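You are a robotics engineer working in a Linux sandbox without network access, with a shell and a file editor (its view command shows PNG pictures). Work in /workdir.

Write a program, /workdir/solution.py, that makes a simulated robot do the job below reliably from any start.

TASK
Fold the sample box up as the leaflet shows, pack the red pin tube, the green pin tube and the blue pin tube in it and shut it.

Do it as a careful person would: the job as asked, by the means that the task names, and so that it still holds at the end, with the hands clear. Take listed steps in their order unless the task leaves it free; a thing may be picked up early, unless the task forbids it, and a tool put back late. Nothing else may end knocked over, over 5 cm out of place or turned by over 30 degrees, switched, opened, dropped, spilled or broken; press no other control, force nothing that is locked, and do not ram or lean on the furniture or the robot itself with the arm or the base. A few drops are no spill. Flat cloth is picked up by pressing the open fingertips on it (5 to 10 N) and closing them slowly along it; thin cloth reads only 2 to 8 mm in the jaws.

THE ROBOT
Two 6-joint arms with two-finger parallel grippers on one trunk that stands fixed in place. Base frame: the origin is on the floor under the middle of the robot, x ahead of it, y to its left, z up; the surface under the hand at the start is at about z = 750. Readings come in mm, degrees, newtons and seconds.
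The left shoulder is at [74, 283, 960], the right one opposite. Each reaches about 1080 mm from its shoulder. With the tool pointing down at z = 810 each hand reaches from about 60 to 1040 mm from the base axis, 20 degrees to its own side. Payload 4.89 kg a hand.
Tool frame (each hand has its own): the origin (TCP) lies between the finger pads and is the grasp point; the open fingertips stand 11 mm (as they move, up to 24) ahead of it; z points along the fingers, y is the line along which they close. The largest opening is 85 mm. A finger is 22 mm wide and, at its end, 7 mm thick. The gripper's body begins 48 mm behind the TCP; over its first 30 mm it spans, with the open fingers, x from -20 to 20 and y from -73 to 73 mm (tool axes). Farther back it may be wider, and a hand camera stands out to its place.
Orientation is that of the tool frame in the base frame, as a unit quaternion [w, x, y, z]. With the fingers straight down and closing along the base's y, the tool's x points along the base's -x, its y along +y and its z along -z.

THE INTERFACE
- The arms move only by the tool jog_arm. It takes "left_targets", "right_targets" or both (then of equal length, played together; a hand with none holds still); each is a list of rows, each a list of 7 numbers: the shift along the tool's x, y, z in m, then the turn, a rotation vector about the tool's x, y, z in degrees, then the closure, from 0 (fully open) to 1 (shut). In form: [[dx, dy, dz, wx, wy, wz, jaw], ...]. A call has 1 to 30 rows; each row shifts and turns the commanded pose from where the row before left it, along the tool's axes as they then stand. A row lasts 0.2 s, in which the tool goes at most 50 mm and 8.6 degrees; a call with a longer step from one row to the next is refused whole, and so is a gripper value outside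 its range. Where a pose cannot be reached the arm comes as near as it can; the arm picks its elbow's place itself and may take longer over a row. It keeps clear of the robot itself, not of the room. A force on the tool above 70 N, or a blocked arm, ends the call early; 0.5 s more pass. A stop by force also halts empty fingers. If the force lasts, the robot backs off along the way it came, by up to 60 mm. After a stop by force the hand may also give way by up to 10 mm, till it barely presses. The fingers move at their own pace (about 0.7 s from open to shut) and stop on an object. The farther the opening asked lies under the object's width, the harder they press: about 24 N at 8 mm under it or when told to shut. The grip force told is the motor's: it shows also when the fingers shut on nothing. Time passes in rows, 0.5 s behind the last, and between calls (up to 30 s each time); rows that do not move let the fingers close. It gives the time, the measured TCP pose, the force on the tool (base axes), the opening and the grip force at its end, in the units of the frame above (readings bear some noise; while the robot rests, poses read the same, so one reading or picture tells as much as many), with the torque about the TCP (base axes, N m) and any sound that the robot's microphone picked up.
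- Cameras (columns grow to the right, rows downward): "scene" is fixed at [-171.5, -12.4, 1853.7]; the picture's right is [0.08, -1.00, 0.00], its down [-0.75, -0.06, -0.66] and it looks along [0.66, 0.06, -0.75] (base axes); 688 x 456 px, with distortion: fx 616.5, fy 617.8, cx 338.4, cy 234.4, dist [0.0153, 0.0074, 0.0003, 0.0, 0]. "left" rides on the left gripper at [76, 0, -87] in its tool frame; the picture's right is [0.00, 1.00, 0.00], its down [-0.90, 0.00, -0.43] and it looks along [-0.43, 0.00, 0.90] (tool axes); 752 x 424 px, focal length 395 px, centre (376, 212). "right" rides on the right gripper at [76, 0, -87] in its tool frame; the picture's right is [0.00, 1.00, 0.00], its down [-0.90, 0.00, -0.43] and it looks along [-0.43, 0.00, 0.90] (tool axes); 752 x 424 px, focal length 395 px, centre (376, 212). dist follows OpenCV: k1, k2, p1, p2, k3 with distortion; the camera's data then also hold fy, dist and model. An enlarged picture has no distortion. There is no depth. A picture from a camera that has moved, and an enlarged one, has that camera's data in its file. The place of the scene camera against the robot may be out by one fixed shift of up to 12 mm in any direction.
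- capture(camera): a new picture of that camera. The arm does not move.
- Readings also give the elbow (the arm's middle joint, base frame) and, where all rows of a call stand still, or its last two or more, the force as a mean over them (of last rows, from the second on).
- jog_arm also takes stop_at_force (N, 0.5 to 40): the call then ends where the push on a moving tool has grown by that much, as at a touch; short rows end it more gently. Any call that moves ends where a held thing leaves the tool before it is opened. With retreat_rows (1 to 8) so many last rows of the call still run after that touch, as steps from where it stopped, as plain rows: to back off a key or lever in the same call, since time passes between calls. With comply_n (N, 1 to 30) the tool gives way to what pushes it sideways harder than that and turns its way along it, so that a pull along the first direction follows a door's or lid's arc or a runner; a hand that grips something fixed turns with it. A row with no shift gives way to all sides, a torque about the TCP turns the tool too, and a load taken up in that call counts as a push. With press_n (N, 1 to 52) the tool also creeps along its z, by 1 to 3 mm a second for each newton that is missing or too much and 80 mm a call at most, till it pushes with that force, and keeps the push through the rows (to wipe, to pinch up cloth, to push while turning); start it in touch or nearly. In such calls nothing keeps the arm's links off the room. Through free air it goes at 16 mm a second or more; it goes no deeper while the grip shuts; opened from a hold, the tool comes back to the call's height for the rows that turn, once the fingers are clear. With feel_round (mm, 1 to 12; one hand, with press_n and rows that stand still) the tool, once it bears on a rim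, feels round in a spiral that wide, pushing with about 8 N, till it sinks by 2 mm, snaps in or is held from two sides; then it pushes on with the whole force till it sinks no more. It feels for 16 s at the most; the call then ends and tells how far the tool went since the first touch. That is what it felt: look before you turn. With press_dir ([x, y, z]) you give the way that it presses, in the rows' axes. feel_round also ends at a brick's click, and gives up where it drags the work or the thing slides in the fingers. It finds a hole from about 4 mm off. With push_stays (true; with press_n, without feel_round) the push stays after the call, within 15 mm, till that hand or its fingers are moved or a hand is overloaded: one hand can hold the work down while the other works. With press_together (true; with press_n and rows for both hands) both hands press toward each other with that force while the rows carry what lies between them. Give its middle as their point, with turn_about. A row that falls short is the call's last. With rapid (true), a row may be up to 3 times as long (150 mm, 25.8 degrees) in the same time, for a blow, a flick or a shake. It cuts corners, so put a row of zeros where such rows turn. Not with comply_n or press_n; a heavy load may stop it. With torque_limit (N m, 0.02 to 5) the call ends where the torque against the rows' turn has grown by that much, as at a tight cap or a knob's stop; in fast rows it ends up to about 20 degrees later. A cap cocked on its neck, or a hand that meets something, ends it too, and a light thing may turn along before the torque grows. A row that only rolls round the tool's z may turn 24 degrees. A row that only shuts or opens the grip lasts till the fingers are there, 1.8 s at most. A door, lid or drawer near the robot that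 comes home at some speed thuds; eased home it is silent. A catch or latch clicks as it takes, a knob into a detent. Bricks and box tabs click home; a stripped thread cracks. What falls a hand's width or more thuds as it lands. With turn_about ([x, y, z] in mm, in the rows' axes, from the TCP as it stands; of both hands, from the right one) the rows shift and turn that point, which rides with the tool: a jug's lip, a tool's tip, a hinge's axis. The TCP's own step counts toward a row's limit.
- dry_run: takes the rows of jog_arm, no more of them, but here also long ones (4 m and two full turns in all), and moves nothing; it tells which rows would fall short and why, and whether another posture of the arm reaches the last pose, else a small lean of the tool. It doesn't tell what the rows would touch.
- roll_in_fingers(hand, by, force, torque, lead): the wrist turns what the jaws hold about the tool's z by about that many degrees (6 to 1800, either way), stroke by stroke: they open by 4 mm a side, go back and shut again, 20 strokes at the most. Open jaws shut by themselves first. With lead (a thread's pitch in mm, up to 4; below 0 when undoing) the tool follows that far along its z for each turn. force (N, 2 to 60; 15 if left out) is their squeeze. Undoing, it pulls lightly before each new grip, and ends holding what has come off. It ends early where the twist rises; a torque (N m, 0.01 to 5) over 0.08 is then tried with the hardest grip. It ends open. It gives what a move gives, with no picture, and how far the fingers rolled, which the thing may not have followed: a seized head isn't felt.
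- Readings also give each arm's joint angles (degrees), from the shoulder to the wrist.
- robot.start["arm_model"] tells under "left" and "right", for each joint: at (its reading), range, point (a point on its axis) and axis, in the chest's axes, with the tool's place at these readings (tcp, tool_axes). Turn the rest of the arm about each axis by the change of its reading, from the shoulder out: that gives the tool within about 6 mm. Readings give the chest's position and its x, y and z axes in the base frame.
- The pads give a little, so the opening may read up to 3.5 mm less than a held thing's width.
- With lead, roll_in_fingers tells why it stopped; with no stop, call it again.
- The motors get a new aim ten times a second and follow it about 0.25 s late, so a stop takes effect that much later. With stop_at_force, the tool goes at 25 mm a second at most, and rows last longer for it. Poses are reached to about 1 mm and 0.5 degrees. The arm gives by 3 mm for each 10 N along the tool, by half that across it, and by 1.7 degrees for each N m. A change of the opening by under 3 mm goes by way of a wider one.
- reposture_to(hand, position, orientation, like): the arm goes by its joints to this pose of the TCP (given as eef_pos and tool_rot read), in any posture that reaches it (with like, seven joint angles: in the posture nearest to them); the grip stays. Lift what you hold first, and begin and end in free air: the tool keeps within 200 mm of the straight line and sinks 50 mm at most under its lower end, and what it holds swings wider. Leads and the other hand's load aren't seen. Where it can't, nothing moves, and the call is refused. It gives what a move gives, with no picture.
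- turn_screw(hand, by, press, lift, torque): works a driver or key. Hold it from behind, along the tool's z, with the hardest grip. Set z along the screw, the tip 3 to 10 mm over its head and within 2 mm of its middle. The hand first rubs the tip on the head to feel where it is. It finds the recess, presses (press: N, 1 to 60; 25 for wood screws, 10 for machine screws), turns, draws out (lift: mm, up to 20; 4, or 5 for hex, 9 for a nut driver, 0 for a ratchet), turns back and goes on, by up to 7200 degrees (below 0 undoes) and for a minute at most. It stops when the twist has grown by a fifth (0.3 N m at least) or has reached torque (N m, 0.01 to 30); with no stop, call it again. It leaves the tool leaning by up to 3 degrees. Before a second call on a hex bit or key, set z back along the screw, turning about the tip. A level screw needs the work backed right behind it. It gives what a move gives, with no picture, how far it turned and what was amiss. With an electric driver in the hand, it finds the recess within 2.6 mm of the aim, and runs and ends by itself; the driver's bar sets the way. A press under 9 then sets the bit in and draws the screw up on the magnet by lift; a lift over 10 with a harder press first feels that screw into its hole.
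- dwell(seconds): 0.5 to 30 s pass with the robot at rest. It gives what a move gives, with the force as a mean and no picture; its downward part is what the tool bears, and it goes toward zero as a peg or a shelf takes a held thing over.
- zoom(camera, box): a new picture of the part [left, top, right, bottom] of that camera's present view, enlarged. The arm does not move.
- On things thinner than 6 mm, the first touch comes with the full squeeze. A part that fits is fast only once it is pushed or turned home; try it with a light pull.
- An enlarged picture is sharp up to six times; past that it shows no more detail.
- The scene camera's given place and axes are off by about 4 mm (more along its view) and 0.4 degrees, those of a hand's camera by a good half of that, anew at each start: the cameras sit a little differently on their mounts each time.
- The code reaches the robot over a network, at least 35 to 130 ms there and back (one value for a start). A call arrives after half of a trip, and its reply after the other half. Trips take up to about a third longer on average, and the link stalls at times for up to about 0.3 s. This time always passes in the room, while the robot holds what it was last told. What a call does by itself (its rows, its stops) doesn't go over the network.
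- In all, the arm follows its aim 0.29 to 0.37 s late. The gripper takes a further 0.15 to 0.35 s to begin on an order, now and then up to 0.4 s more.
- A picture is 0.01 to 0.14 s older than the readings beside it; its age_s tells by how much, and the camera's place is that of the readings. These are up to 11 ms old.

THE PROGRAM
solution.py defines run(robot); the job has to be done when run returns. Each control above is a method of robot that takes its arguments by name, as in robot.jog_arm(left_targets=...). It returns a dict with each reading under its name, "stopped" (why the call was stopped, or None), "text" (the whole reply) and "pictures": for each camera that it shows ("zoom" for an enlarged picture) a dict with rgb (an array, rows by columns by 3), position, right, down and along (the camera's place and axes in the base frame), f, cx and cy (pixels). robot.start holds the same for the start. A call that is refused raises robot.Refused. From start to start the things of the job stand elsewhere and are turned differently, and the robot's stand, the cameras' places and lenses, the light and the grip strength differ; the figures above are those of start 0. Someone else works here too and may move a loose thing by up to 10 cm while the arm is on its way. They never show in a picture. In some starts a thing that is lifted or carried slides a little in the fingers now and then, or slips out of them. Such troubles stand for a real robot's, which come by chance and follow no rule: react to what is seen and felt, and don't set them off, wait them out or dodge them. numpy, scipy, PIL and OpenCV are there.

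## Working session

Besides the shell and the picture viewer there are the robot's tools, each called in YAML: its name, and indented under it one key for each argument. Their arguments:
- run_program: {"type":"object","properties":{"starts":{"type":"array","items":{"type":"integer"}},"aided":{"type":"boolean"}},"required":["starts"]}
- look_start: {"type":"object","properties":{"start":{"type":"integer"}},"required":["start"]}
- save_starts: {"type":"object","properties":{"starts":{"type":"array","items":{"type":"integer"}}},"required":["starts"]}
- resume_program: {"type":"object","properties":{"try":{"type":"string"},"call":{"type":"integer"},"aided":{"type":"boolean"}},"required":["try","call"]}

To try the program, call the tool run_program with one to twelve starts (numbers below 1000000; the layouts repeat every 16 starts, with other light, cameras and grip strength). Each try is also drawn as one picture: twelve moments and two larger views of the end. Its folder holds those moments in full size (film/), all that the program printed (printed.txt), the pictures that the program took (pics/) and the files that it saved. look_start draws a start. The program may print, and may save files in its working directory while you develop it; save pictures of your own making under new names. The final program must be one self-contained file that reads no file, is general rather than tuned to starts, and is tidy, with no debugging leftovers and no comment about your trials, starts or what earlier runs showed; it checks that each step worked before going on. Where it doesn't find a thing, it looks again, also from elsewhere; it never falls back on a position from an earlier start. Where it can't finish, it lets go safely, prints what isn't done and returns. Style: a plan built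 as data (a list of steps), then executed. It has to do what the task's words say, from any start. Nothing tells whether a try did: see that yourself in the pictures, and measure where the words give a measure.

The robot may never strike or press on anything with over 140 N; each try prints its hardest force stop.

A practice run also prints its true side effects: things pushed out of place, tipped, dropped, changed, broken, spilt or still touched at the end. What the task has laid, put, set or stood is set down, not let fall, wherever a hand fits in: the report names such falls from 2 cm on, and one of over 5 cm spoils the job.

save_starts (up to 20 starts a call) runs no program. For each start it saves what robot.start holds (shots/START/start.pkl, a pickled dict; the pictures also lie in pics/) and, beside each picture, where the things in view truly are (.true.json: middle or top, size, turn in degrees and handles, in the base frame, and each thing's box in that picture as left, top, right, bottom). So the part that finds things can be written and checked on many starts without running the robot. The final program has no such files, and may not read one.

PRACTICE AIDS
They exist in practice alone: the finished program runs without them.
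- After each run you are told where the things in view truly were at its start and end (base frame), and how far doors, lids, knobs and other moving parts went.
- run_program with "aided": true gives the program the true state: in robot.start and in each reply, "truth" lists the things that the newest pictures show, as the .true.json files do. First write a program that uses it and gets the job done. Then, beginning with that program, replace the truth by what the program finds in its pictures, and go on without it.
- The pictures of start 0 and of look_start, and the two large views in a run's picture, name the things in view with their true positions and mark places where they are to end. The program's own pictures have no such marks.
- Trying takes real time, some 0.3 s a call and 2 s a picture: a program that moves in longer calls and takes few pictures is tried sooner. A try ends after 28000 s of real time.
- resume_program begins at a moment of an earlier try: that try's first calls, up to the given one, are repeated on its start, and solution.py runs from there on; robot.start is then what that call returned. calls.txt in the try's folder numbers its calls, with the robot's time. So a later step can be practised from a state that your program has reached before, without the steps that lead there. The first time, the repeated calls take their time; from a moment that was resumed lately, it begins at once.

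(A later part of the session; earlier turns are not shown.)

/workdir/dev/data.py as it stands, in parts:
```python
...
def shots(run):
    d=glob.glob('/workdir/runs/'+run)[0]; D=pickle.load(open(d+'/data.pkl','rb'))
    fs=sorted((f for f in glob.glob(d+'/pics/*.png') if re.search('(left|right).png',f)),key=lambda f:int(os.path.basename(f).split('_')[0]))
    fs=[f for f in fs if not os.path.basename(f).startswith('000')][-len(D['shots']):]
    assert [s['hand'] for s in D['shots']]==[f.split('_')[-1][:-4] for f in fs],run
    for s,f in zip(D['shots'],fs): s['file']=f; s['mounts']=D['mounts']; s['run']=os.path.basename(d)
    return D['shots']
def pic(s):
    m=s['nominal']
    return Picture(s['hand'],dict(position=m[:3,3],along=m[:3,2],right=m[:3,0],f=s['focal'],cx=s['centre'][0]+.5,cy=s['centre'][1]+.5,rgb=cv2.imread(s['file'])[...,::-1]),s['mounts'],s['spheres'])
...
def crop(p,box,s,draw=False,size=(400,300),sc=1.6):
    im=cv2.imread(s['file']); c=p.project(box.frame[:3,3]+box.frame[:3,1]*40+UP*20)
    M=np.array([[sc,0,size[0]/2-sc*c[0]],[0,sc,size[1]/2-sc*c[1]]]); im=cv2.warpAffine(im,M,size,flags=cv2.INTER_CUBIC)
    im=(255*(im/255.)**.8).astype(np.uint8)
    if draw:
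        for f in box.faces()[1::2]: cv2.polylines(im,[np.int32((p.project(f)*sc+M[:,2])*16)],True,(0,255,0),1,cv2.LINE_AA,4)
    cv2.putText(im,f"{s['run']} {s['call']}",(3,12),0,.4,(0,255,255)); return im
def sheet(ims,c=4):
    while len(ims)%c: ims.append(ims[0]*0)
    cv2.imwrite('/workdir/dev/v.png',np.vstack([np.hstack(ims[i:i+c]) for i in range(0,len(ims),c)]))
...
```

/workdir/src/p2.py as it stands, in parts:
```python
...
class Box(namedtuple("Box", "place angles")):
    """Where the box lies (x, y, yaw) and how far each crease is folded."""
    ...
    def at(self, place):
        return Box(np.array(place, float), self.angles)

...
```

```bash
cd /workdir/dev; cat l sm f; cat data.py; for s in 53 50 51 54 57; do echo "=== $s"; sed -n '/pack the red/,$p' ../runs/057_start$s/log.txt | cut -c1-210 | grep -v "^   cast" | head -70; done
```

```text
#!/usr/bin/env python3
import sys,glob,re
d=sorted(glob.glob('/workdir/runs/'+sys.argv[1]))[-1]; t=open(d+'/log.txt').read()
t=re.sub(r'\n      err',' err',t); t=re.sub(r'(?m)^(not )?done:.*\n','',t); t=re.sub(r'np.float64|array| cpu0\.\d|True ','',t); t=re.sub(r' +',' ',t).replace('[ ','[').replace('. ',' ').replace('.]',']')
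if len(sys.argv)>2: t=t[max(0,t.find(sys.argv[2])-8):]
if len(sys.argv)>3: t=t[:t.find(sys.argv[3])]
print('\n'.join(l[:200] for l in t.splitlines()))
#!/usr/bin/env python3
"""compact summary: steps with more than one look, troubles"""
import sys,glob,re
for d in sorted(glob.glob('/workdir/runs/'+sys.argv[1])):
    try: t=open(d+'/log.txt').read()
    except Exception as e: print(d,'no log'); continue
    out=[]
    for blk in t.split('## ')[1:]:
        L=blk.splitlines(); call,name=L[0].split(' ',1)
        n=sum(l.strip().startswith('look') for l in L); tr=[l.split(': ',1)[1][:60] for l in L if l.startswith(name+':')]
        bad=sum(l.strip().startswith('look') and 'False' in l for l in L)
        if n>1+name.startswith('find') or tr: out.append(f"[{call} {' '.join(w for w in name.split() if w not in('the','fold','up','in'))[:22]} x{n}{' unrec%d'%bad if bad else ''}{' '+'; '.join(tr) if tr else ''}]")
    nd=re.findall(r'not done: (.*)',t); ts=re.findall(r' t(\d+) ',t)
    print(d.split('/')[-1],'t'+(ts[-1] if ts else '?'),'CRASH '+t.strip().splitlines()[-1] if 'Traceback' in t else 'FAIL at '+nd[0][:30] if nd else 'ok',' '.join(out))
#!/bin/bash
/workdir/dev/l "$@" | sed -E 's/ ?[RL](S|FE|BE)-?[0-9]+//g; s/\.0//g' | cut -c1-140
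import pickle,glob,sys,os,re,time
exec(''.join(open(f'/workdir/src/p{i}.py').read()+'\n' for i in range(1,6)))
np.set_printoptions(precision=1, suppress=True, linewidth=200)
SHORT=lambda n:''.join(w[0] for w in n.split()).upper()
def brief(a): return ' '.join(f'{SHORT(n)}{v:.0f}' for n,v in a.items() if abs(v)>1.5)
def shots(run):
    d=glob.glob('/workdir/runs/'+run)[0]; D=pickle.load(open(d+'/data.pkl','rb'))
    fs=sorted((f for f in glob.glob(d+'/pics/*.png') if re.search('(left|right).png',f)),key=lambda f:int(os.path.basename(f).split('_')[0]))
    fs=[f for f in fs if not os.path.basename(f).startswith('000')][-len(D['shots']):]
    assert [s['hand'] for s in D['shots']]==[f.split('_')[-1][:-4] for f in fs],run
    for s,f in zip(D['shots'],fs): s['file']=f; s['mounts']=D['mounts']; s['run']=os.path.basename(d)
    return D['shots']
def pic(s):
    m=s['nominal']
    return Picture(s['hand'],dict(position=m[:3,3],along=m[:3,2],right=m[:3,0],f=s['focal'],cx=s['centre'][0]+.5,cy=s['centre'][1]+.5,rgb=cv2.imread(s['file'])[...,::-1]),s['mounts'],s['spheres'])
def true_box(s):
    t=s['truth']; b=t['sample box']
    return FLAT.at((*b['centre'][:2],b['yaw'])).folded({n:t[n]['now'] for n in PANELS if n in t and 'now' in t[n]})
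def looks(run):
    S=[s for s in shots(run) if s['why'].startswith('look')]
    return list(zip(S[::2],S[1::2]))
def crop(p,box,s,draw=False,size=(400,300),sc=1.6):
    im=cv2.imread(s['file']); c=p.project(box.frame[:3,3]+box.frame[:3,1]*40+UP*20)
    M=np.array([[sc,0,size[0]/2-sc*c[0]],[0,sc,size[1]/2-sc*c[1]]]); im=cv2.warpAffine(im,M,size,flags=cv2.INTER_CUBIC)
    im=(255*(im/255.)**.8).astype(np.uint8)
    if draw:
        for f in box.faces()[1::2]: cv2.polylines(im,[np.int32((p.project(f)*sc+M[:,2])*16)],True,(0,255,0),1,cv2.LINE_AA,4)
    cv2.putText(im,f"{s['run']} {s['call']}",(3,12),0,.4,(0,255,255)); return im
def sheet(ims,c=4):
    while len(ims)%c: ims.append(ims[0]*0)
    cv2.imwrite('/workdir/dev/v.png',np.vstack([np.hstack(ims[i:i+c]) for i in range(0,len(ims),c)]))
class FA:
    def spheres(s,h): return posture(h,s.aim[h],s.gap[h]).spheres
def job_at(run,step):
    D=pickle.load(open(glob.glob('/workdir/runs/'+run)[0]+'/data.pkl','rb')); st=pickle.loads(next(x for x in D['states'] if x['step'].startswith(step))['state'])
    job=Job.__new__(Job); job.mounts=st['mounts']; job.box=Box(*st['box']); job.leaflet=Leaflet.__new__(Leaflet); job.leaflet.__dict__=st['leaflet']; job.__dict__.update(st['rest']); job.arms=FA(); job.arms.aim=dict(ASIDE); job.arms.gap={h:0 for h in SIGN}; return job
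def who(a,b):
    d=np.linalg.norm(a[:, None, :3] - b[None, :, :3], axis=2) - a[:, None, 3] - b[None, :, 3]; return round(d.min()),tuple(map(int,np.unravel_index(d.argmin(),d.shape)))
=== 53
## 330 pack the red pin tube
   tube 335 red [465.2  52.9 750. ] 52 in box [ -97.3 -243.9] None
   tube 352 red [703.8 146.3 753. ] 133 in box [-2.3 -6. ] None
   packed 20.3 [('r', array([-1.4, -3.9]), np.float64(-0.1), {})]
   look 362 t724 True [709.5 149.  -46.9] FW92 WT80 IW96 RS85 RFE84 RBE92 LS88 LFE84 LBE90 cpu0.5
done: pack the red pin tube
## 362 push the red pin tube to the front
   tube 374 red [697.1 139.5 753. ] 130 in box [ -1.5 -15.5] None
   packed 20.3 [('r', array([ -2.6, -14.9]), np.float64(-3.5), {})]
   look 384 t758 True [709.6 148.8 -46.9] FW92 WT80 IW96 RS85 RFE84 RBE92 LS88 LFE84 LBE90 cpu0.5
done: push the red pin tube to the front
## 384 pack the green pin tube
   tube 389 green [ 547.2 -125.4  750. ] -31 in box [  89.1 -306. ] None
   tube 407 green [730.6 167.9 753. ] -47 in box [ 0.4 28.4] None
   packed 20.0 [('r', array([ -2.8, -14.3]), np.float64(-3.0), {}), ('g', array([-0.3, 29.3]), np.float64(-0.5), {})]
   look 415 t804 True [709.6 148.7 -46.9] FW92 WT80 IW96 RS85 RFE84 RBE92 LS88 LFE84 LBE90 cpu0.6
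done: pack the green pin tube
## 415 push the green pin tube to the front
   tube 427 green [714.9 151.  753. ] -52 in box [1.9 5.4] None
   packed 20.0 [('r', array([ -2.8, -15.4]), np.float64(-3.4), {}), ('g', array([1.3, 6.7]), np.float64(-5.4), {})]
   look 435 t838 True [709.6 148.5 -46.9] FW92 WT80 IW96 RS85 RFE84 RBE92 LS88 LFE84 LBE90 cpu0.6
done: push the green pin tube to the front
## 435 pack the blue pin tube
   tube 440 blue [573.4 -49.8 750. ] 126 in box [  51.6 -235. ] None
   ! 450 stopped in row 10 (left hand): the force on the tool changed by as much as was asked; the commanded pose now l [[0.9, -0.4, -0.9], [-0.3, 0.1, -0.2]]
   tube 456 blue [739.3 177.1 753. ] 133 in box [-0.5 41.3] None
   packed 19.9 [('r', array([ -3.5, -25.6]), np.float64(-7.9), {}), ('g', array([-2.2, -2.4]), np.float64(-5.7), {}), ('b', array([-0.9, 41.6]), np.float64(0.3), {})]
   look 466 t884 True [709.8 148.8 -46.9] FW92 WT80 IW96 RS85 RFE84 RBE92 LS88 LFE84 LBE90 cpu0.6
done: pack the blue pin tube
## 466 push the blue pin tube to the front
   tube 476 blue [727.9 167.  753. ] 126 in box [-0.9 25.6] None
   packed 19.9 [('r', array([ -3.8, -24.4]), np.float64(-7.9), {}), ('g', array([-1.6, -2.7]), np.float64(-5.3), {}), ('b', array([-1.7, 26.7]), np.float64(-7.0), {})]
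   look 484 t916 True [709.7 148.8 -46.9] FW92 WT80 IW96 RS85 RFE84 RBE92 LS88 LFE84 LBE90 cpu0.6
done: push the blue pin tube to the front
## 484 push in the right back ear
   look 501 t947 True [709.6 148.8 -46.9] FW92 WT80 IW96 RS90 RFE84 RBE94 LS88 LFE84 LBE90 cpu2.0
done: push in the right back ear
## 501 push in the left back ear
   look 518 t980 True [709.3 149.  -46.9] FW92 WT80 IW96 RS90 RFE84 RBE94 LS91 LFE84 LBE120 cpu2.0
done: push in the left back ear
## 518 fold up the left wing
## 518 bring the lid within reach of both hands
   look 535 t1013 True [577.1  59.8 -44.5] FW92 WT80 IW96 RS90 RFE84 RBE94 LS91 LFE84 LBE120 cpu0.6
## 535 fold up the left wing
   look 565 t1081 True [581.1  57.5 -44.4] FW92 WT80 IW96 RS90 RFE84 RBE94 LS91 LFE84 LBE120 LW95 cpu1.8
done: fold up the left wing
## 565 fold up the right wing
   look 593 t1147 True [581.4  57.7 -44.5] FW92 WT80 IW96 RS90 RFE84 RBE94 RW99 LS91 LFE84 LBE120 LW95 cpu1.8
done: fold up the right wing
## 593 fold up the flap
   look 624 t1218 True [575.8  57.2 -45.5] FW92 WT80 IW96 F47 RS90 RFE84 RBE94 RW99 LS91 LFE84 LBE120 LW95 cpu1.9
done: fold up the flap
## 624 raise the lid
   look 649 t1278 True [575.8  57.6 -45.6] FW92 WT80 IW96 BW46 L19 F52 RS90 RFE84 RBE94 RW94 LS91 LFE84 LBE120 LW96 cpu6.3
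done: raise the lid
## 649 shut the lid with its wings and flap inside
   look 685 t1361 True [562.4  44.1 -45.5] FW92 WT80 IW96 BW87 L78 F87 RS90 RFE84 RBE94 RW94 LS91 LFE84 LBE120 LW96 cpu1.1
   ! 691 stopped in row 10 (left hand): the force on the tool changed by as much as was asked; the commanded pose now l [[0.1, -0.7, 3.3], [0.7, -0.4, 0.5]]
   look 702 t1407 True [561.7  43.8 -45.5] FW92 WT80 IW96 BW87 L78 F87 RS90 RFE84 RBE94 RW94 LS91 LFE84 LBE120 LW96 cpu0.9
   ! 708 stopped in row 10 (left hand): the force on the tool changed by as much as was asked; the commanded pose now l [[0.3, 0.3, 3.2], [0.2, 0.7, -0.8]]
   look 716 t1444 True [561.6  43.7 -45.5] FW92 WT80 IW96 BW87 L78 F87 RS90 RFE84 RBE94 RW94 LS91 LFE84 LBE120 LW96 cpu1.2
   ! 722 stopped in row 10 (left hand): the force on the tool changed by as much as was asked; the commanded pose now l [[1.3, 0.3, 3.0], [0.6, 0.0, -0.2]]
   look 732 t1483 True [561.5  43.5 -45.5] FW92 WT80 IW96 BW87 L78 F87 RS90 RFE84 RBE94 RW94 LS91 LFE84 LBE120 LW96 cpu1.5
not done: shut the lid with its wings and flap inside
=== 50
## 421 pack the red pin tube
   tube 426 red [ 644.7 -183.8  750. ] 78 in box [  27.9 -289.5] None
   tube 443 red [699.7  97.2 753. ] 164 in box [ 3.9 -4.2] None
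   packed 19.9 [('r', array([ 3.5, -3.4]), np.float64(0.1), {})]
   look 453 t870 True [697.1 102.4 -15.9] FW92 WT99 IW78 RS82 RFE86 RBE92 LS86 LFE84 LBE90 cpu0.7
done: pack the red pin tube
## 453 push the red pin tube to the front
   tube 465 red [696.5  83.4 753. ] 169 in box [  4.6 -18.4] None
   packed 19.9 [('r', array([  4. , -17.7]), np.float64(5.3), {})]
   look 475 t902 True [697.2 102.5 -15.9] FW92 WT99 IW78 RS82 RFE86 RBE92 LS86 LFE84 LBE90 cpu0.7
done: push the red pin tube to the front
## 475 pack the green pin tube
   tube 480 green [ 773.8 -218.4  750. ] 0 in box [ 161.6 -287.7] None
   tube 498 green [704.2 128.2 753. ] -16 in box [-0.3 26.6] None
   packed 20.1 [('r', array([  3.6, -17.6]), np.float64(5.7), {}), ('g', array([-0.6, 27.7]), np.float64(-0.1), {})]
   look 508 t947 True [697.3 102.1 -15.8] FW92 WT99 IW78 RS82 RFE86 RBE92 LS86 LFE84 LBE90 cpu0.7
done: pack the green pin tube
## 508 push the green pin tube to the front
   tube 520 green [698.7 101.7 753. ] -11 in box [1.4 0. ] None
   packed 20.1 [('r', array([  3.7, -18.7]), np.float64(5.4), {}), ('g', array([1.3, 1. ]), np.float64(5.3), {})]
   look 528 t979 True [697.  102.3 -15.9] FW92 WT99 IW78 RS82 RFE86 RBE92 LS86 LFE84 LBE90 cpu0.7
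done: push the green pin tube to the front
## 528 pack the blue pin tube
   tube 533 blue [ 832.8 -148.4  750. ] -166 in box [ 199.2 -204. ] None
   tube 551 blue [707.5 140.2 753. ] 164 in box [-0.3 39.4] None
   packed 20.2 [('r', array([  4.5, -21.7]), np.float64(4.8), {}), ('g', array([ 0.7, -0.4]), np.float64(4.2), {}), ('b', array([-0.7, 39.6]), np.float64(0.2), {})]
   look 559 t1023 True [697.3 102.3 -15.8] FW92 WT99 IW78 RS82 RFE86 RBE92 LS86 LFE84 LBE90 cpu0.8
done: pack the blue pin tube
## 559 push the blue pin tube to the front
   tube 571 blue [704.8 130.4 753. ] 162 in box [-0.5 29.1] None
   packed 20.2 [('r', array([  3.3, -19.5]), np.float64(5.0), {}), ('g', array([0.6, 0.6]), np.float64(4.6), {}), ('b', array([-1. , 30.7]), np.float64(-1.9), {})]
   look 579 t1055 True [697.2 102.1 -15.9] FW92 WT99 IW78 RS82 RFE86 RBE92 LS86 LFE84 LBE90 cpu0.8
done: push the blue pin tube to the front
## 579 push in the right back ear
   look 596 t1085 True [697.3 102.4 -15.8] FW92 WT99 IW78 RS90 RFE86 RBE92 LS86 LFE84 LBE90 cpu1.8
done: push in the right back ear
## 596 push in the left back ear
   look 613 t1116 True [697.2 102.3 -15.9] FW92 WT99 IW78 RS90 RFE86 RBE92 LS91 LFE84 LBE90 cpu1.7
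done: push in the left back ear
## 613 fold up the left wing
## 613 bring the lid within reach of both hands
   look 632 t1151 True [694.2 -30.1  -0.8] FW92 WT99 IW78 RS90 RFE86 RBE92 LS91 LFE84 LBE90 cpu0.5
## 632 fold up the left wing
   look 660 t1210 True [697.7 -28.7  -1.1] FW92 WT99 IW78 RS90 RFE86 RBE92 LS91 LFE84 LBE90 LW95 cpu1.7
done: fold up the left wing
## 660 fold up the right wing
   look 688 t1271 True [697.8 -27.7  -1.2] FW92 WT99 IW78 RS90 RFE86 RBE92 RW96 LS91 LFE84 LBE90 LW95 cpu1.6
done: fold up the right wing
## 688 fold up the flap
   look 715 t1337 True [698.5 -30.   -1.6] FW92 WT99 IW78 F54 RS90 RFE86 RBE92 RW96 LS91 LFE84 LBE90 LW95 cpu2.0
done: fold up the flap
## 715 raise the lid
   ! 723 stopped in row 7 (left hand): the force on the tool changed by as much as was asked; the commanded pose now li [[-0.2, -0.3, 1.9], [-2.9, -0.7, 5.2]]
raise the lid: the left hand met something on its way down
   look 737 t1382 True [699.1 -29.8  -1.5] FW92 WT99 IW78 F54 RS90 RFE86 RBE92 RW96 LS91 LFE84 LBE90 LW95 cpu0.5
   look 762 t1433 True [700.2 -30.1  -1.3] FW92 WT99 IW78 BW32 L39 F48 RS90 RFE86 RBE92 RW92 LS91 LFE84 LBE90 LW98 cpu4.8
done: raise the lid
## 762 shut the lid with its wings and flap inside
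   ! 783 stopped in row 3 (left hand): the held thing left the tool; the commanded pose is now the measured one [[-0.4, 0.9, -1.0], [-0.2, 0.0, 0.3]]
   look 801 t1517 True [700.2 -35.5  -1.2] FW92 WT99 IW78 BW87 L95 F87 RS90 RFE86 RBE92 RW92 LS91 LFE84 LBE90 LW98 cpu1.3
done: shut the lid with its wings and flap inside
=== 51
## 390 pack the red pin tube
   tube 395 red [410.8 -42.3 750. ] -49 in box [  32.8 -326.2] None
   tube 413 red [631.7 190.4 753. ] -49 in box [ 0.1 -7.1] None
   packed 20.3 [('r', array([ 2.8, -6.5]), np.float64(0.7), {})]
   look 421 t868 True [636.8 194.9 -49.4] FW90 WT102 IW74 RS88 RFE82 RBE95 LS86 LFE84 LBE92 cpu0.8
done: pack the red pin tube
## 421 push the red pin tube to the front
   tube 433 red [622.4 182.3 753. ] -50 in box [  0.2 -19.1] None
   packed 20.3 [('r', array([  2.8, -18.3]), np.float64(-0.4), {})]
   look 441 t900 True [636.8 195.1 -49.4] FW90 WT102 IW74 RS88 RFE82 RBE95 LS86 LFE84 LBE92 cpu0.8
done: push the red pin tube to the front
## 441 pack the green pin tube
   tube 446 green [488.2 -56.5 750. ] 122 in box [  94.2 -276.6] None
   tube 464 green [657.9 210.7 753. ] 131 in box [ 2.  26.2] None
   packed 20.2 [('r', array([  4.5, -19.1]), np.float64(-0.0), {}), ('g', array([ 4.5, 26.6]), np.float64(0.3), {})]
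   look 472 t944 True [636.8 195.2 -49.4] FW90 WT102 IW74 RS88 RFE82 RBE95 LS86 LFE84 LBE92 cpu0.6
   tube 477 green [657.7 211.1 753. ] 131 in box [ 1.5 26.2] None
   tube 493 green [655.2 211.5 753. ] 131 in box [-0.4 24.6] None
   packed 20.1 [('r', array([  4.5, -19.2]), np.float64(-0.0), {}), ('g', array([ 1.9, 24.9]), np.float64(-0.0), {})]
   look 503 t987 True [636.8 195.1 -49.4] FW90 WT102 IW74 RS88 RFE82 RBE95 LS86 LFE84 LBE92 cpu0.5
done: pack the green pin tube
## 503 push the green pin tube to the front
   tube 513 green [640.9 194.8 753. ] 132 in box [2.9 2.9] None
   packed 20.1 [('r', array([  6.2, -20.5]), np.float64(1.6), {}), ('g', array([2. , 3.9]), np.float64(1.2), {})]
   look 523 t1021 True [636.8 194.8 -49.4] FW90 WT102 IW74 RS88 RFE82 RBE95 LS86 LFE84 LBE92 cpu0.6
done: push the green pin tube to the front
## 523 pack the blue pin tube
   tube 528 blue [434.2  94.1 750. ] -50 in box [ -55.6 -219.3] None
   ! 538 stopped in row 10 (left hand): the force on the tool changed by as much as was asked; the commanded pose now l [[-1.6, -0.2, 0.7], [0.2, -0.3, 1.2]]
   tube 546 blue [668.3 220.5 753. ] -50 in box [ 1.  40.6] None
   packed 20.0 [('r', array([  6.1, -21.5]), np.float64(1.0), {}), ('g', array([-0. ,  2.3]), np.float64(-1.0), {}), ('b', array([ 1. , 41.1]), np.float64(-0.2), {})]
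   look 554 t1069 True [637.  195.  -49.3] FW90 WT102 IW74 RS88 RFE82 RBE95 LS86 LFE84 LBE92 cpu0.4
done: pack the blue pin tube
## 554 push the blue pin tube to the front
   tube 564 blue [656.1 210.  753. ] -50 in box [ 1.1 24.3] None
   packed 20.0 [('r', array([  5.5, -20.9]), np.float64(0.9), {}), ('g', array([-0.2,  2.9]), np.float64(-1.0), {}), ('b', array([ 0.7, 24.9]), np.float64(-0.6), {})]
   look 574 t1103 True [636.7 195.2 -49.3] FW90 WT102 IW74 RS88 RFE82 RBE95 LS86 LFE84 LBE92 cpu0.5
done: push the blue pin tube to the front
## 574 push in the right back ear
   look 591 t1135 True [636.6 194.9 -49.4] FW90 WT102 IW74 RS91 RFE82 RBE97 LS86 LFE84 LBE92 cpu1.6
done: push in the right back ear
## 591 push in the left back ear
   look 606 t1166 True [636.7 195.4 -49.4] FW90 WT102 IW74 RS91 RFE82 RBE97 LS90 LFE84 LBE128 cpu1.6
done: push in the left back ear
## 606 fold up the left wing
## 606 bring the lid within reach of both hands
   look 623 t1200 True [546.9 115.4 -48.8] FW90 WT102 IW74 RS91 RFE82 RBE97 LS90 LFE84 LBE128 cpu0.5
## 623 fold up the left wing
   look 649 t1264 True [549.7 114.1 -48.8] FW90 WT102 IW74 RS91 RFE82 RBE97 LS90 LFE84 LBE128 LW95 cpu2.0
done: fold up the left wing
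## 649 fold up the right wing
   look 677 t1332 True [549.8 114.4 -48.8] FW90 WT102 IW74 RS91 RFE82 RBE97 RW98 LS90 LFE84 LBE128 LW95 cpu1.6
done: fold up the right wing
## 677 fold up the flap
   look 706 t1403 True [545.8 114.1 -49.7] FW90 WT102 IW74 F46 RS91 RFE82 RBE97 RW98 LS90 LFE84 LBE128 LW95 cpu1.8
done: fold up the flap
## 706 raise the lid
   look 733 t1465 True [545.  114.3 -49.6] FW90 WT102 IW74 BW36 L36 F40 RS91 RFE82 RBE97 RW98 LS90 LFE84 LBE128 LW95 cpu5.5
done: raise the lid
## 733 shut the lid with its wings and flap inside
   ! 752 stopped in row 4 (left hand): the held thing left the tool; the commanded pose is now the measured one [[0.0, 0.0, -0.5], [-0.6, -0.3, 0.2]]
   look 768 t1548 True [540.5 109.9 -49.8] FW90 WT102 IW74 BW87 L95 F87 RS91 RFE82 RBE97 RW98 LS90 LFE84 LBE128 LW95 cpu1.2
done: shut the lid with its wings and flap inside
=== 54
## 384 pack the red pin tube
   tube 389 red [483.1 -50.1 750. ] -105 in box [ -13.5 -275.7] None
   tube 406 red [687.7 127.9 753. ] -46 in box [ 2.  -4.9] None
   packed 20.0 [('r', array([ 2.4, -3.8]), np.float64(0.2), {})]
   look 414 t868 True [690.  132.8 -45.8] FW92 WT100 IW76 RS86 RFE84 RBE92 LS85 LFE86 LBE94 cpu0.8
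done: pack the red pin tube
## 414 push the red pin tube to the front
   tube 424 red [678.7 119.4 753. ] -47 in box [  1.7 -17.4] None
   packed 20.0 [('r', array([  2.1, -16.1]), np.float64(-1.1), {})]
   look 434 t901 True [690.  132.7 -45.7] FW92 WT100 IW76 RS86 RFE84 RBE92 LS85 LFE86 LBE94 cpu0.7
done: push the red pin tube to the front
## 434 pack the green pin tube
   tube 439 green [ 571.8 -175.3  750. ] -45 in box [ 137.9 -299.6] None
   tube 457 green [709.9 151.2 753. ] -46 in box [ 0.6 27.2] None
   packed 20.1 [('r', array([  3.8, -16.8]), np.float64(-0.8), {}), ('g', array([ 1.2, 27.8]), np.float64(-0.0), {})]
   look 467 t950 True [690.3 132.6 -45.7] FW92 WT100 IW76 RS86 RFE84 RBE92 LS85 LFE86 LBE94 cpu0.7
done: pack the green pin tube
## 467 push the green pin tube to the front
   tube 477 green [693.6 134.9 753. ] -45 in box [0.7 4. ] None
   packed 20.1 [('r', array([  5.2, -17.7]), np.float64(0.6), {}), ('g', array([0.4, 6.8]), np.float64(1.0), {})]
   look 487 t986 True [689.9 132.8 -45.7] FW92 WT100 IW76 RS86 RFE84 RBE92 LS85 LFE86 LBE94 cpu0.7
done: push the green pin tube to the front
## 487 pack the blue pin tube
   tube 492 blue [ 735.9 -170.2  750. ] 30 in box [ 249.  -178.6] None
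pack the blue pin tube: the box is not where it was
   look 519 t1041 True [689.8 133.  -45.7] FW92 WT100 IW76 RS86 RFE84 RBE92 LS85 LFE86 LBE94 cpu0.6
   tube 524 blue [ 733.7 -170.9  750. ] 30 in box [ 248.2 -180.8] None
   ! 536 stopped in row 10 (right hand): the force on the tool changed by as much as was asked; the commanded pose now  [[0.1, 0.8, -0.8], [-0.4, 0.7, 1.7]]
   tube 543 blue [721.8 161.3 753. ] 135 in box [ 2.  42.6] None
   packed 19.9 [('r', array([  5.2, -17.7]), np.float64(0.6), {}), ('g', array([3.8, 4.1]), np.float64(-1.3), {}), ('b', array([ 2.1, 43.3]), np.float64(0.5), {})]
   look 551 t1094 True [690.1 133.  -45.7] FW92 WT100 IW76 RS86 RFE84 RBE92 LS85 LFE86 LBE94 cpu0.7
done: pack the blue pin tube
## 551 push the blue pin tube to the front
   tube 561 blue [709.6 149.2 753. ] 135 in box [ 2.  25.3] None
   packed 19.9 [('r', array([  3.8, -18.7]), np.float64(-1.1), {}), ('g', array([5.1, 2.9]), np.float64(0.1), {}), ('b', array([ 1.4, 28. ]), np.float64(0.4), {})]
   look 569 t1127 True [690.3 132.8 -45.7] FW92 WT100 IW76 RS86 RFE84 RBE92 LS85 LFE86 LBE94 cpu0.6
done: push the blue pin tube to the front
## 569 push in the right back ear
   look 586 t1160 True [689.9 133.1 -45.8] FW92 WT100 IW76 RS91 RFE84 RBE96 LS85 LFE86 LBE94 cpu1.4
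done: push in the right back ear
## 586 push in the left back ear
   look 601 t1191 True [690.  132.9 -45.7] FW92 WT100 IW76 RS91 RFE84 RBE96 LS91 LFE86 LBE128 cpu1.8
done: push in the left back ear
## 601 fold up the left wing
## 601 bring the lid within reach of both hands
   look 620 t1226 True [606.5 -29.8 -45.1] FW92 WT100 IW76 RS91 RFE84 RBE96 LS91 LFE86 LBE128 cpu0.6
## 620 fold up the left wing
   look 652 t1298 True [609.3 -31.5 -45.2] FW92 WT100 IW76 RS91 RFE84 RBE96 LS91 LFE86 LBE128 LW94 cpu1.9
done: fold up the left wing
## 652 fold up the right wing
   look 678 t1362 True [609.8 -31.  -45.3] FW92 WT100 IW76 RS91 RFE84 RBE96 RW98 LS91 LFE86 LBE128 LW94 cpu2.3
done: fold up the right wing
## 678 fold up the flap
   look 707 t1433 True [610.  -31.  -45.3] FW92 WT100 IW76 F52 RS91 RFE84 RBE96 RW98 LS91 LFE86 LBE128 LW94 cpu1.7
done: fold up the flap
## 707 raise the lid
   look 728 t1492 True [610.3 -31.4 -45.3] FW92 WT100 IW76 BW48 L17 F58 RS91 RFE84 RBE96 RW98 LS91 LFE86 LBE128 LW95 cpu5.8
done: raise the lid
## 728 shut the lid with its wings and flap inside
   ! 747 stopped in row 4 (left hand): the held thing left the tool; the commanded pose is now the measured one [[0.6, 0.0, 1.1], [0.0, 0.8, -0.4]]
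   look 765 t1578 True [608.1 -33.8 -45.1] FW92 WT100 IW76 BW87 L95 F87 RS91 RFE84 RBE96 RW98 LS91 LFE86 LBE128 LW95 cpu1.0
done: shut the lid with its wings and flap inside
=== 57
## 360 pack the red pin tube
   tube 365 red [ 641.  -200.2  750. ] -138 in box [ 209.4 -255.1] None
   tube 382 red [690.6 119.8 753. ] -48 in box [ 1.  -7.2] None
   packed 19.7 [('r', array([ 1.5, -5.4]), np.float64(0.8), {})]
   look 390 t797 True [695.4 125.2 -48.9] FW93 WT76 IW98 RS88 RFE86 RBE92 LS88 LFE84 LBE92 cpu0.7
done: pack the red pin tube
## 390 push the red pin tube to the front
   tube 402 red [681.5 112.5 753. ] -51 in box [  0.4 -18.8] None
   packed 19.7 [('r', array([  0.8, -16.6]), np.float64(-2.2), {})]
   look 412 t830 True [694.9 125.3 -48.9] FW93 WT76 IW98 RS88 RFE86 RBE92 LS88 LFE84 LBE92 cpu0.7
done: push the red pin tube to the front
## 412 pack the green pin tube
   tube 417 green [420.6  26.3 750. ] 50 in box [-105.9 -271.8] None
   tube 434 green [715.7 142.3 753. ] 132 in box [ 0.8 26.9] None
   packed 19.8 [('r', array([  2.7, -17.4]), np.float64(-2.0), {}), ('g', array([ 1.3, 28.1]), np.float64(0.5), {})]
   look 442 t879 True [695.3 125.1 -48.8] FW93 WT76 IW98 RS88 RFE86 RBE92 LS88 LFE84 LBE92 cpu0.7
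done: pack the green pin tube
## 442 push the green pin tube to the front
   tube 454 green [697.1 126.9 753. ] 130 in box [-0.1  2.6] None
   packed 19.8 [('r', array([  4.1, -18.2]), np.float64(0.3), {}), ('g', array([-0.1,  4.3]), np.float64(-1.6), {})]
   look 464 t915 True [695.2 125.3 -48.9] FW93 WT76 IW98 RS88 RFE86 RBE92 LS88 LFE84 LBE92 cpu0.6
done: push the green pin tube to the front
## 464 pack the blue pin tube
   tube 469 blue [ 546.  -149.2  750. ] 27 in box [ 108.6 -293. ] None
   tube 486 blue [730.5 147.5 753. ] 131 in box [ 6.5 41.2] None
   packed 20.0 [('r', array([  4.9, -20.9]), np.float64(0.8), {}), ('g', array([-0.5,  2.6]), np.float64(-1.2), {}), ('b', array([ 5.7, 41.8]), np.float64(0.3), {})]
   look 494 t967 True [695.1 125.1 -48.9] FW93 WT76 IW98 RS88 RFE86 RBE92 LS88 LFE84 LBE92 cpu0.6
   tube 499 blue [730.5 147.7 753. ] 131 in box [ 6.3 41.5] None
   ! 502 stopped in row 7 (left hand): the force on the tool changed by as much as was asked; the commanded pose now li [[-0.5, -0.2, 1.4], [0.6, 1.0, 0.6]]
pack the blue pin tube: the left hand met something on its way down
   look 515 t1000 True [695.2 125.1 -48.9] FW93 WT76 IW98 RS88 RFE86 RBE92 LS88 LFE84 LBE92 cpu0.8
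   tube 520 blue [730.4 147.5 753. ] 131 in box [ 6.4 41.3] None
   tube 536 blue [727.1 151.5 753. ] 131 in box [ 1.2 41.4] None
   packed 20.3 [('r', array([  4.9, -20.9]), np.float64(0.8), {}), ('g', array([-0.4,  1.1]), np.float64(-0.6), {}), ('b', array([ 0.6, 41.9]), np.float64(0.4), {})]
   look 546 t1044 True [695.1 125.1 -48.8] FW93 WT76 IW98 RS88 RFE86 RBE92 LS88 LFE84 LBE92 cpu0.7
done: pack the blue pin tube
## 546 push the blue pin tube to the front
   tube 558 blue [717.4 143.1 753. ] 130 in box [ 1.1 28.6] None
   packed 20.3 [('r', array([  4.6, -21.6]), np.float64(1.3), {}), ('g', array([-0.4,  1.5]), np.float64(-0.6), {}), ('b', array([ 0.3, 29.2]), np.float64(-0.9), {})]
   look 566 t1076 True [695.4 125.3 -48.9] FW93 WT76 IW98 RS88 RFE86 RBE92 LS88 LFE84 LBE92 cpu0.6
done: push the blue pin tube to the front
## 566 push in the right back ear
   look 581 t1106 True [695.5 125.1 -48.8] FW93 WT76 IW98 RS90 RFE86 RBE94 LS88 LFE84 LBE92 cpu2.1
done: push in the right back ear
## 581 push in the left back ear
   look 598 t1138 True [695.4 125.2 -48.8] FW93 WT76 IW98 RS90 RFE86 RBE94 LS88 LFE84 LBE120 cpu1.8
done: push in the left back ear
## 598 fold up the left wing
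## 598 bring the lid within reach of both hands
   look 617 t1173 True [589.5  13.4 -48.4] FW93 WT76 IW98 RS90 RFE86 RBE94 LS88 LFE84 LBE120 cpu0.6
## 617 fold up the left wing
   look 647 t1239 True [594.8   8.3 -48. ] FW93 WT76 IW98 RS90 RFE86 RBE94 LS88 LFE84 LBE120 LW96 cpu2.0
done: fold up the left wing
## 647 fold up the right wing
   look 677 t1311 True [595.3   8.4 -48.1] FW93 WT76 IW98 RS90 RFE86 RBE94 RW98 LS88 LFE84 LBE120 LW96 cpu1.9
done: fold up the right wing
## 677 fold up the flap
   look 704 t1377 True [589.6   7.9 -48.9] FW93 WT76 IW98 F46 RS90 RFE86 RBE94 RW98 LS88 LFE84 LBE120 LW96 cpu1.9
done: fold up the flap
## 704 raise the lid
   look 731 t1442 True [589.8   8.5 -48.9] FW93 WT76 IW98 BW38 L37 F30 RS90 RFE86 RBE94 RW98 LS88 LFE84 LBE120 LW96 cpu5.7
done: raise the lid
## 731 shut the lid with its wings and flap inside
   look 767 t1525 True [587.4   6.  -48.9] FW93 WT76 IW98 BW87 L96 F87 RS90 RFE86 RBE94 RW98 LS88 LFE84 LBE120 LW96 cpu1.4
done: shut the lid with its wings and flap inside
```

```bash
cd /workdir/runs/057_start53; ls; ls film; cat report.txt 2>/dev/null | cut -c1-300 | head -60
```

```text
calls.txt
data.pkl
film
film.png
log.txt
pics
printed.txt
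solution.py
00_0s.png
01_48s.png
02_102s.png
03_160s.png
04_239s.png
05_342s.png
06_536s.png
07_739s.png
08_914s.png
09_1077s.png
10_1326s.png
11_1492s.png
```

```bash
cd /workdir/dev; cat > v5.py <<'E'
exec(open('data.py').read())
S=shots('057_start53')
ims=[]
for s in S:
    if s['call'] in range(470,490) or s['call']>640:
        p=pic(s); ims.append(crop(p,Box(*s['box']),s,size=(480,360),sc=1.7 if s['why'].startswith('look') else .7))
sheet(ims[:12],4)
E
python3 v5.py
```

```text
(no output)
```

View /workdir/dev/v.png

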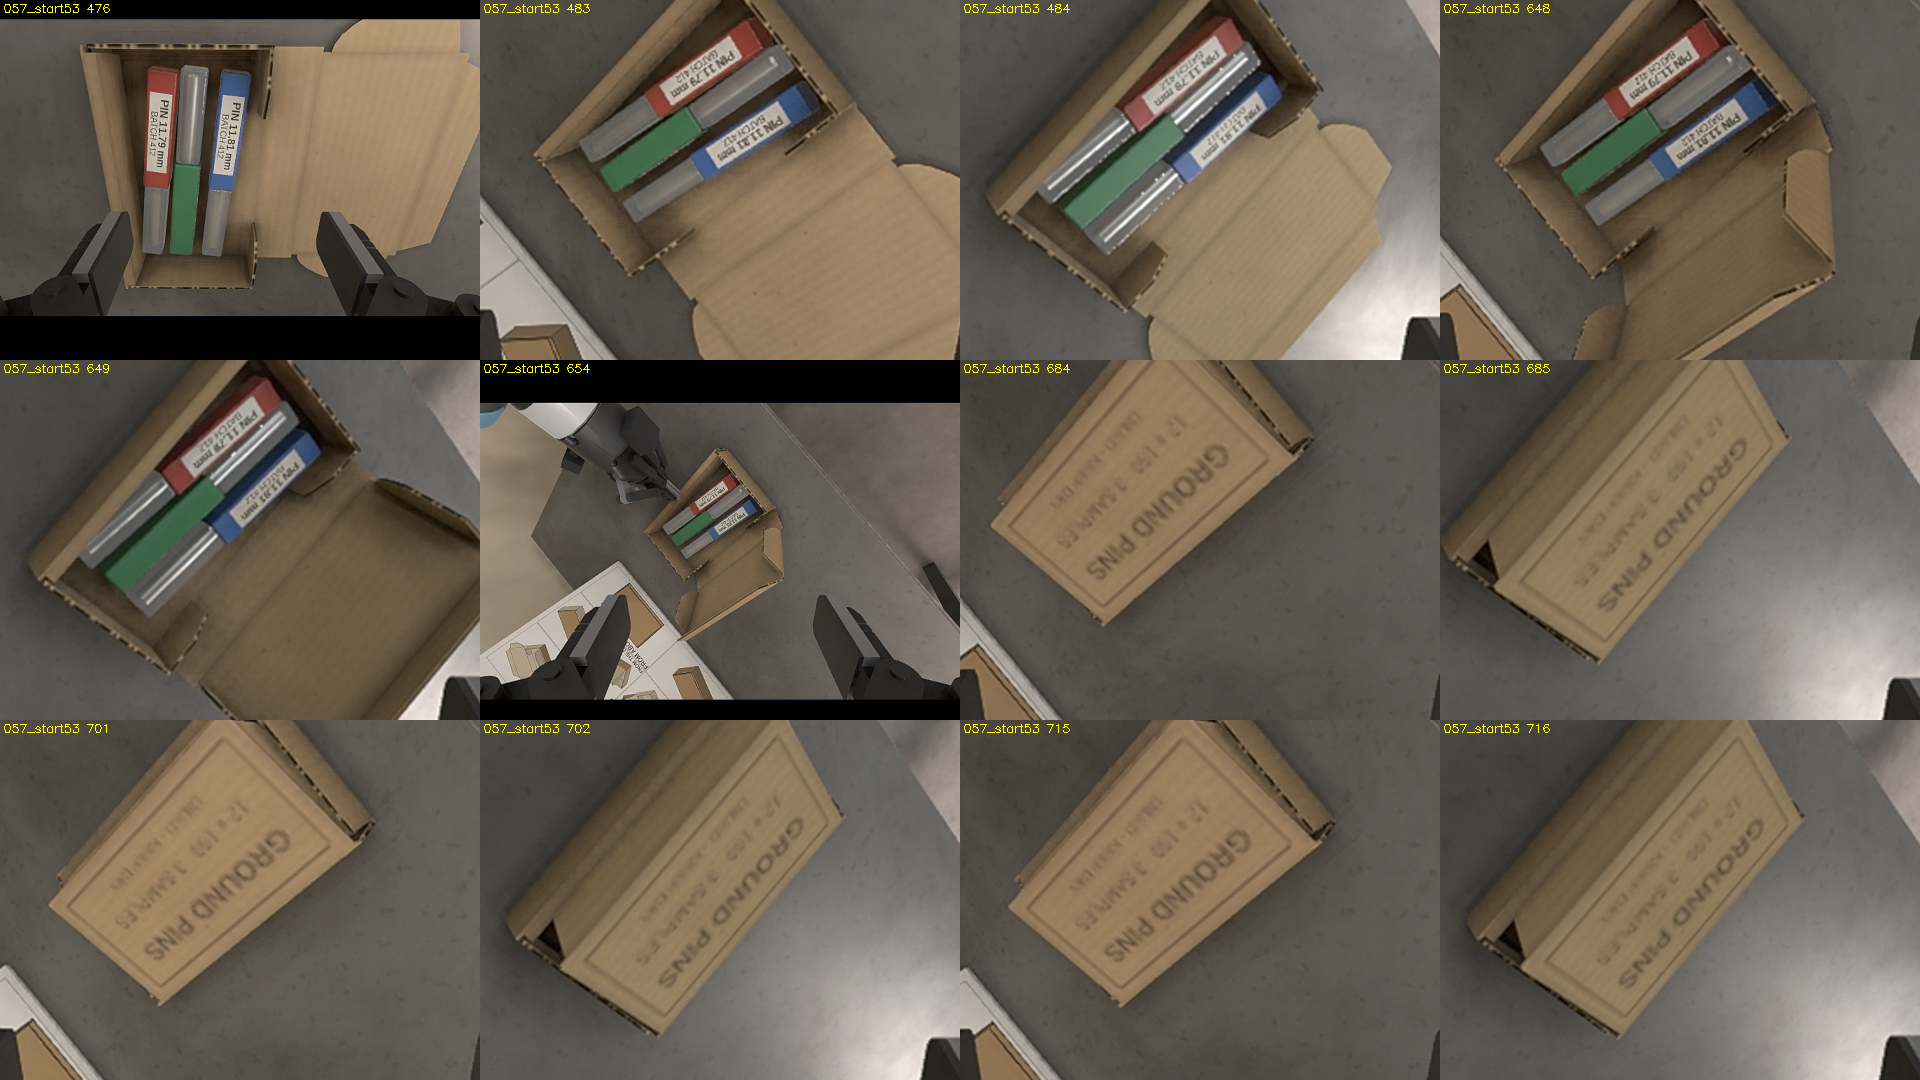

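```bash
cd /workdir/runs/057_start53; cat printed.txt | head; sed -n 648,690p calls.txt | cut -c1-200; cd /workdir/dev; cat > v5.py <<'E'
exec(open('data.py').read())
S=shots('057_start53')
ims=[]
for s in S:
    if s['call'] in (648,649,684,685):
        p=pic(s); ims.append(crop(p,Box(*s['box']).at(Box(*s['box']).place-(25,25,0)),s,size=(800,560),sc=2.4))
a=cv2.imread('/workdir/runs/057_start53/film/10_1326s.png'); b=cv2.imread('/workdir/runs/057_start53/film/11_1492s.png'); print(a.shape)
ims+=[cv2.resize(a,(800,560)),cv2.resize(b,(800,560))]
sheet(ims,2)
E
python3 v5.py
```

```text
648 1277.7 s capture
649 1277.8 s capture
650 1284.6 s dry_run
651 1291.1 s jog_arm
652 1293.4 s jog_arm
653 1295.1 s jog_arm
654 1295.2 s capture
655 1295.6 s dry_run
656 1299.5 s jog_arm
657 1301.3 s jog_arm
658 1304.8 s jog_arm
659 1306.2 s jog_arm
660 1308.0 s jog_arm
661 1310.0 s jog_arm
662 1310.1 s dry_run
663 1314.4 s jog_arm
664 1316.1 s jog_arm
665 1320.2 s jog_arm
666 1323.8 s jog_arm
667 1325.7 s jog_arm
668 1327.8 s jog_arm
669 1338.4 s dwell
670 1341.3 s jog_arm
671 1341.3 s dry_run
672 1341.4 s dry_run
673 1346.7 s jog_arm
674 1346.7 s dry_run
675 1350.8 s jog_arm
676 1350.9 s dry_run
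677 1353.8 s jog_arm
678 1353.8 s dry_run
679 1357.5 s jog_arm
680 1357.6 s dry_run
681 1359.5 s jog_arm
682 1359.5 s dry_run
683 1361.4 s jog_arm
684 1361.5 s capture
685 1361.6 s capture
686 1362.8 s dry_run
687 1362.8 s dry_run
688 1366.5 s jog_arm
689 1366.6 s dry_run
690 1374.1 s jog_arm
(400, 640, 3)
```

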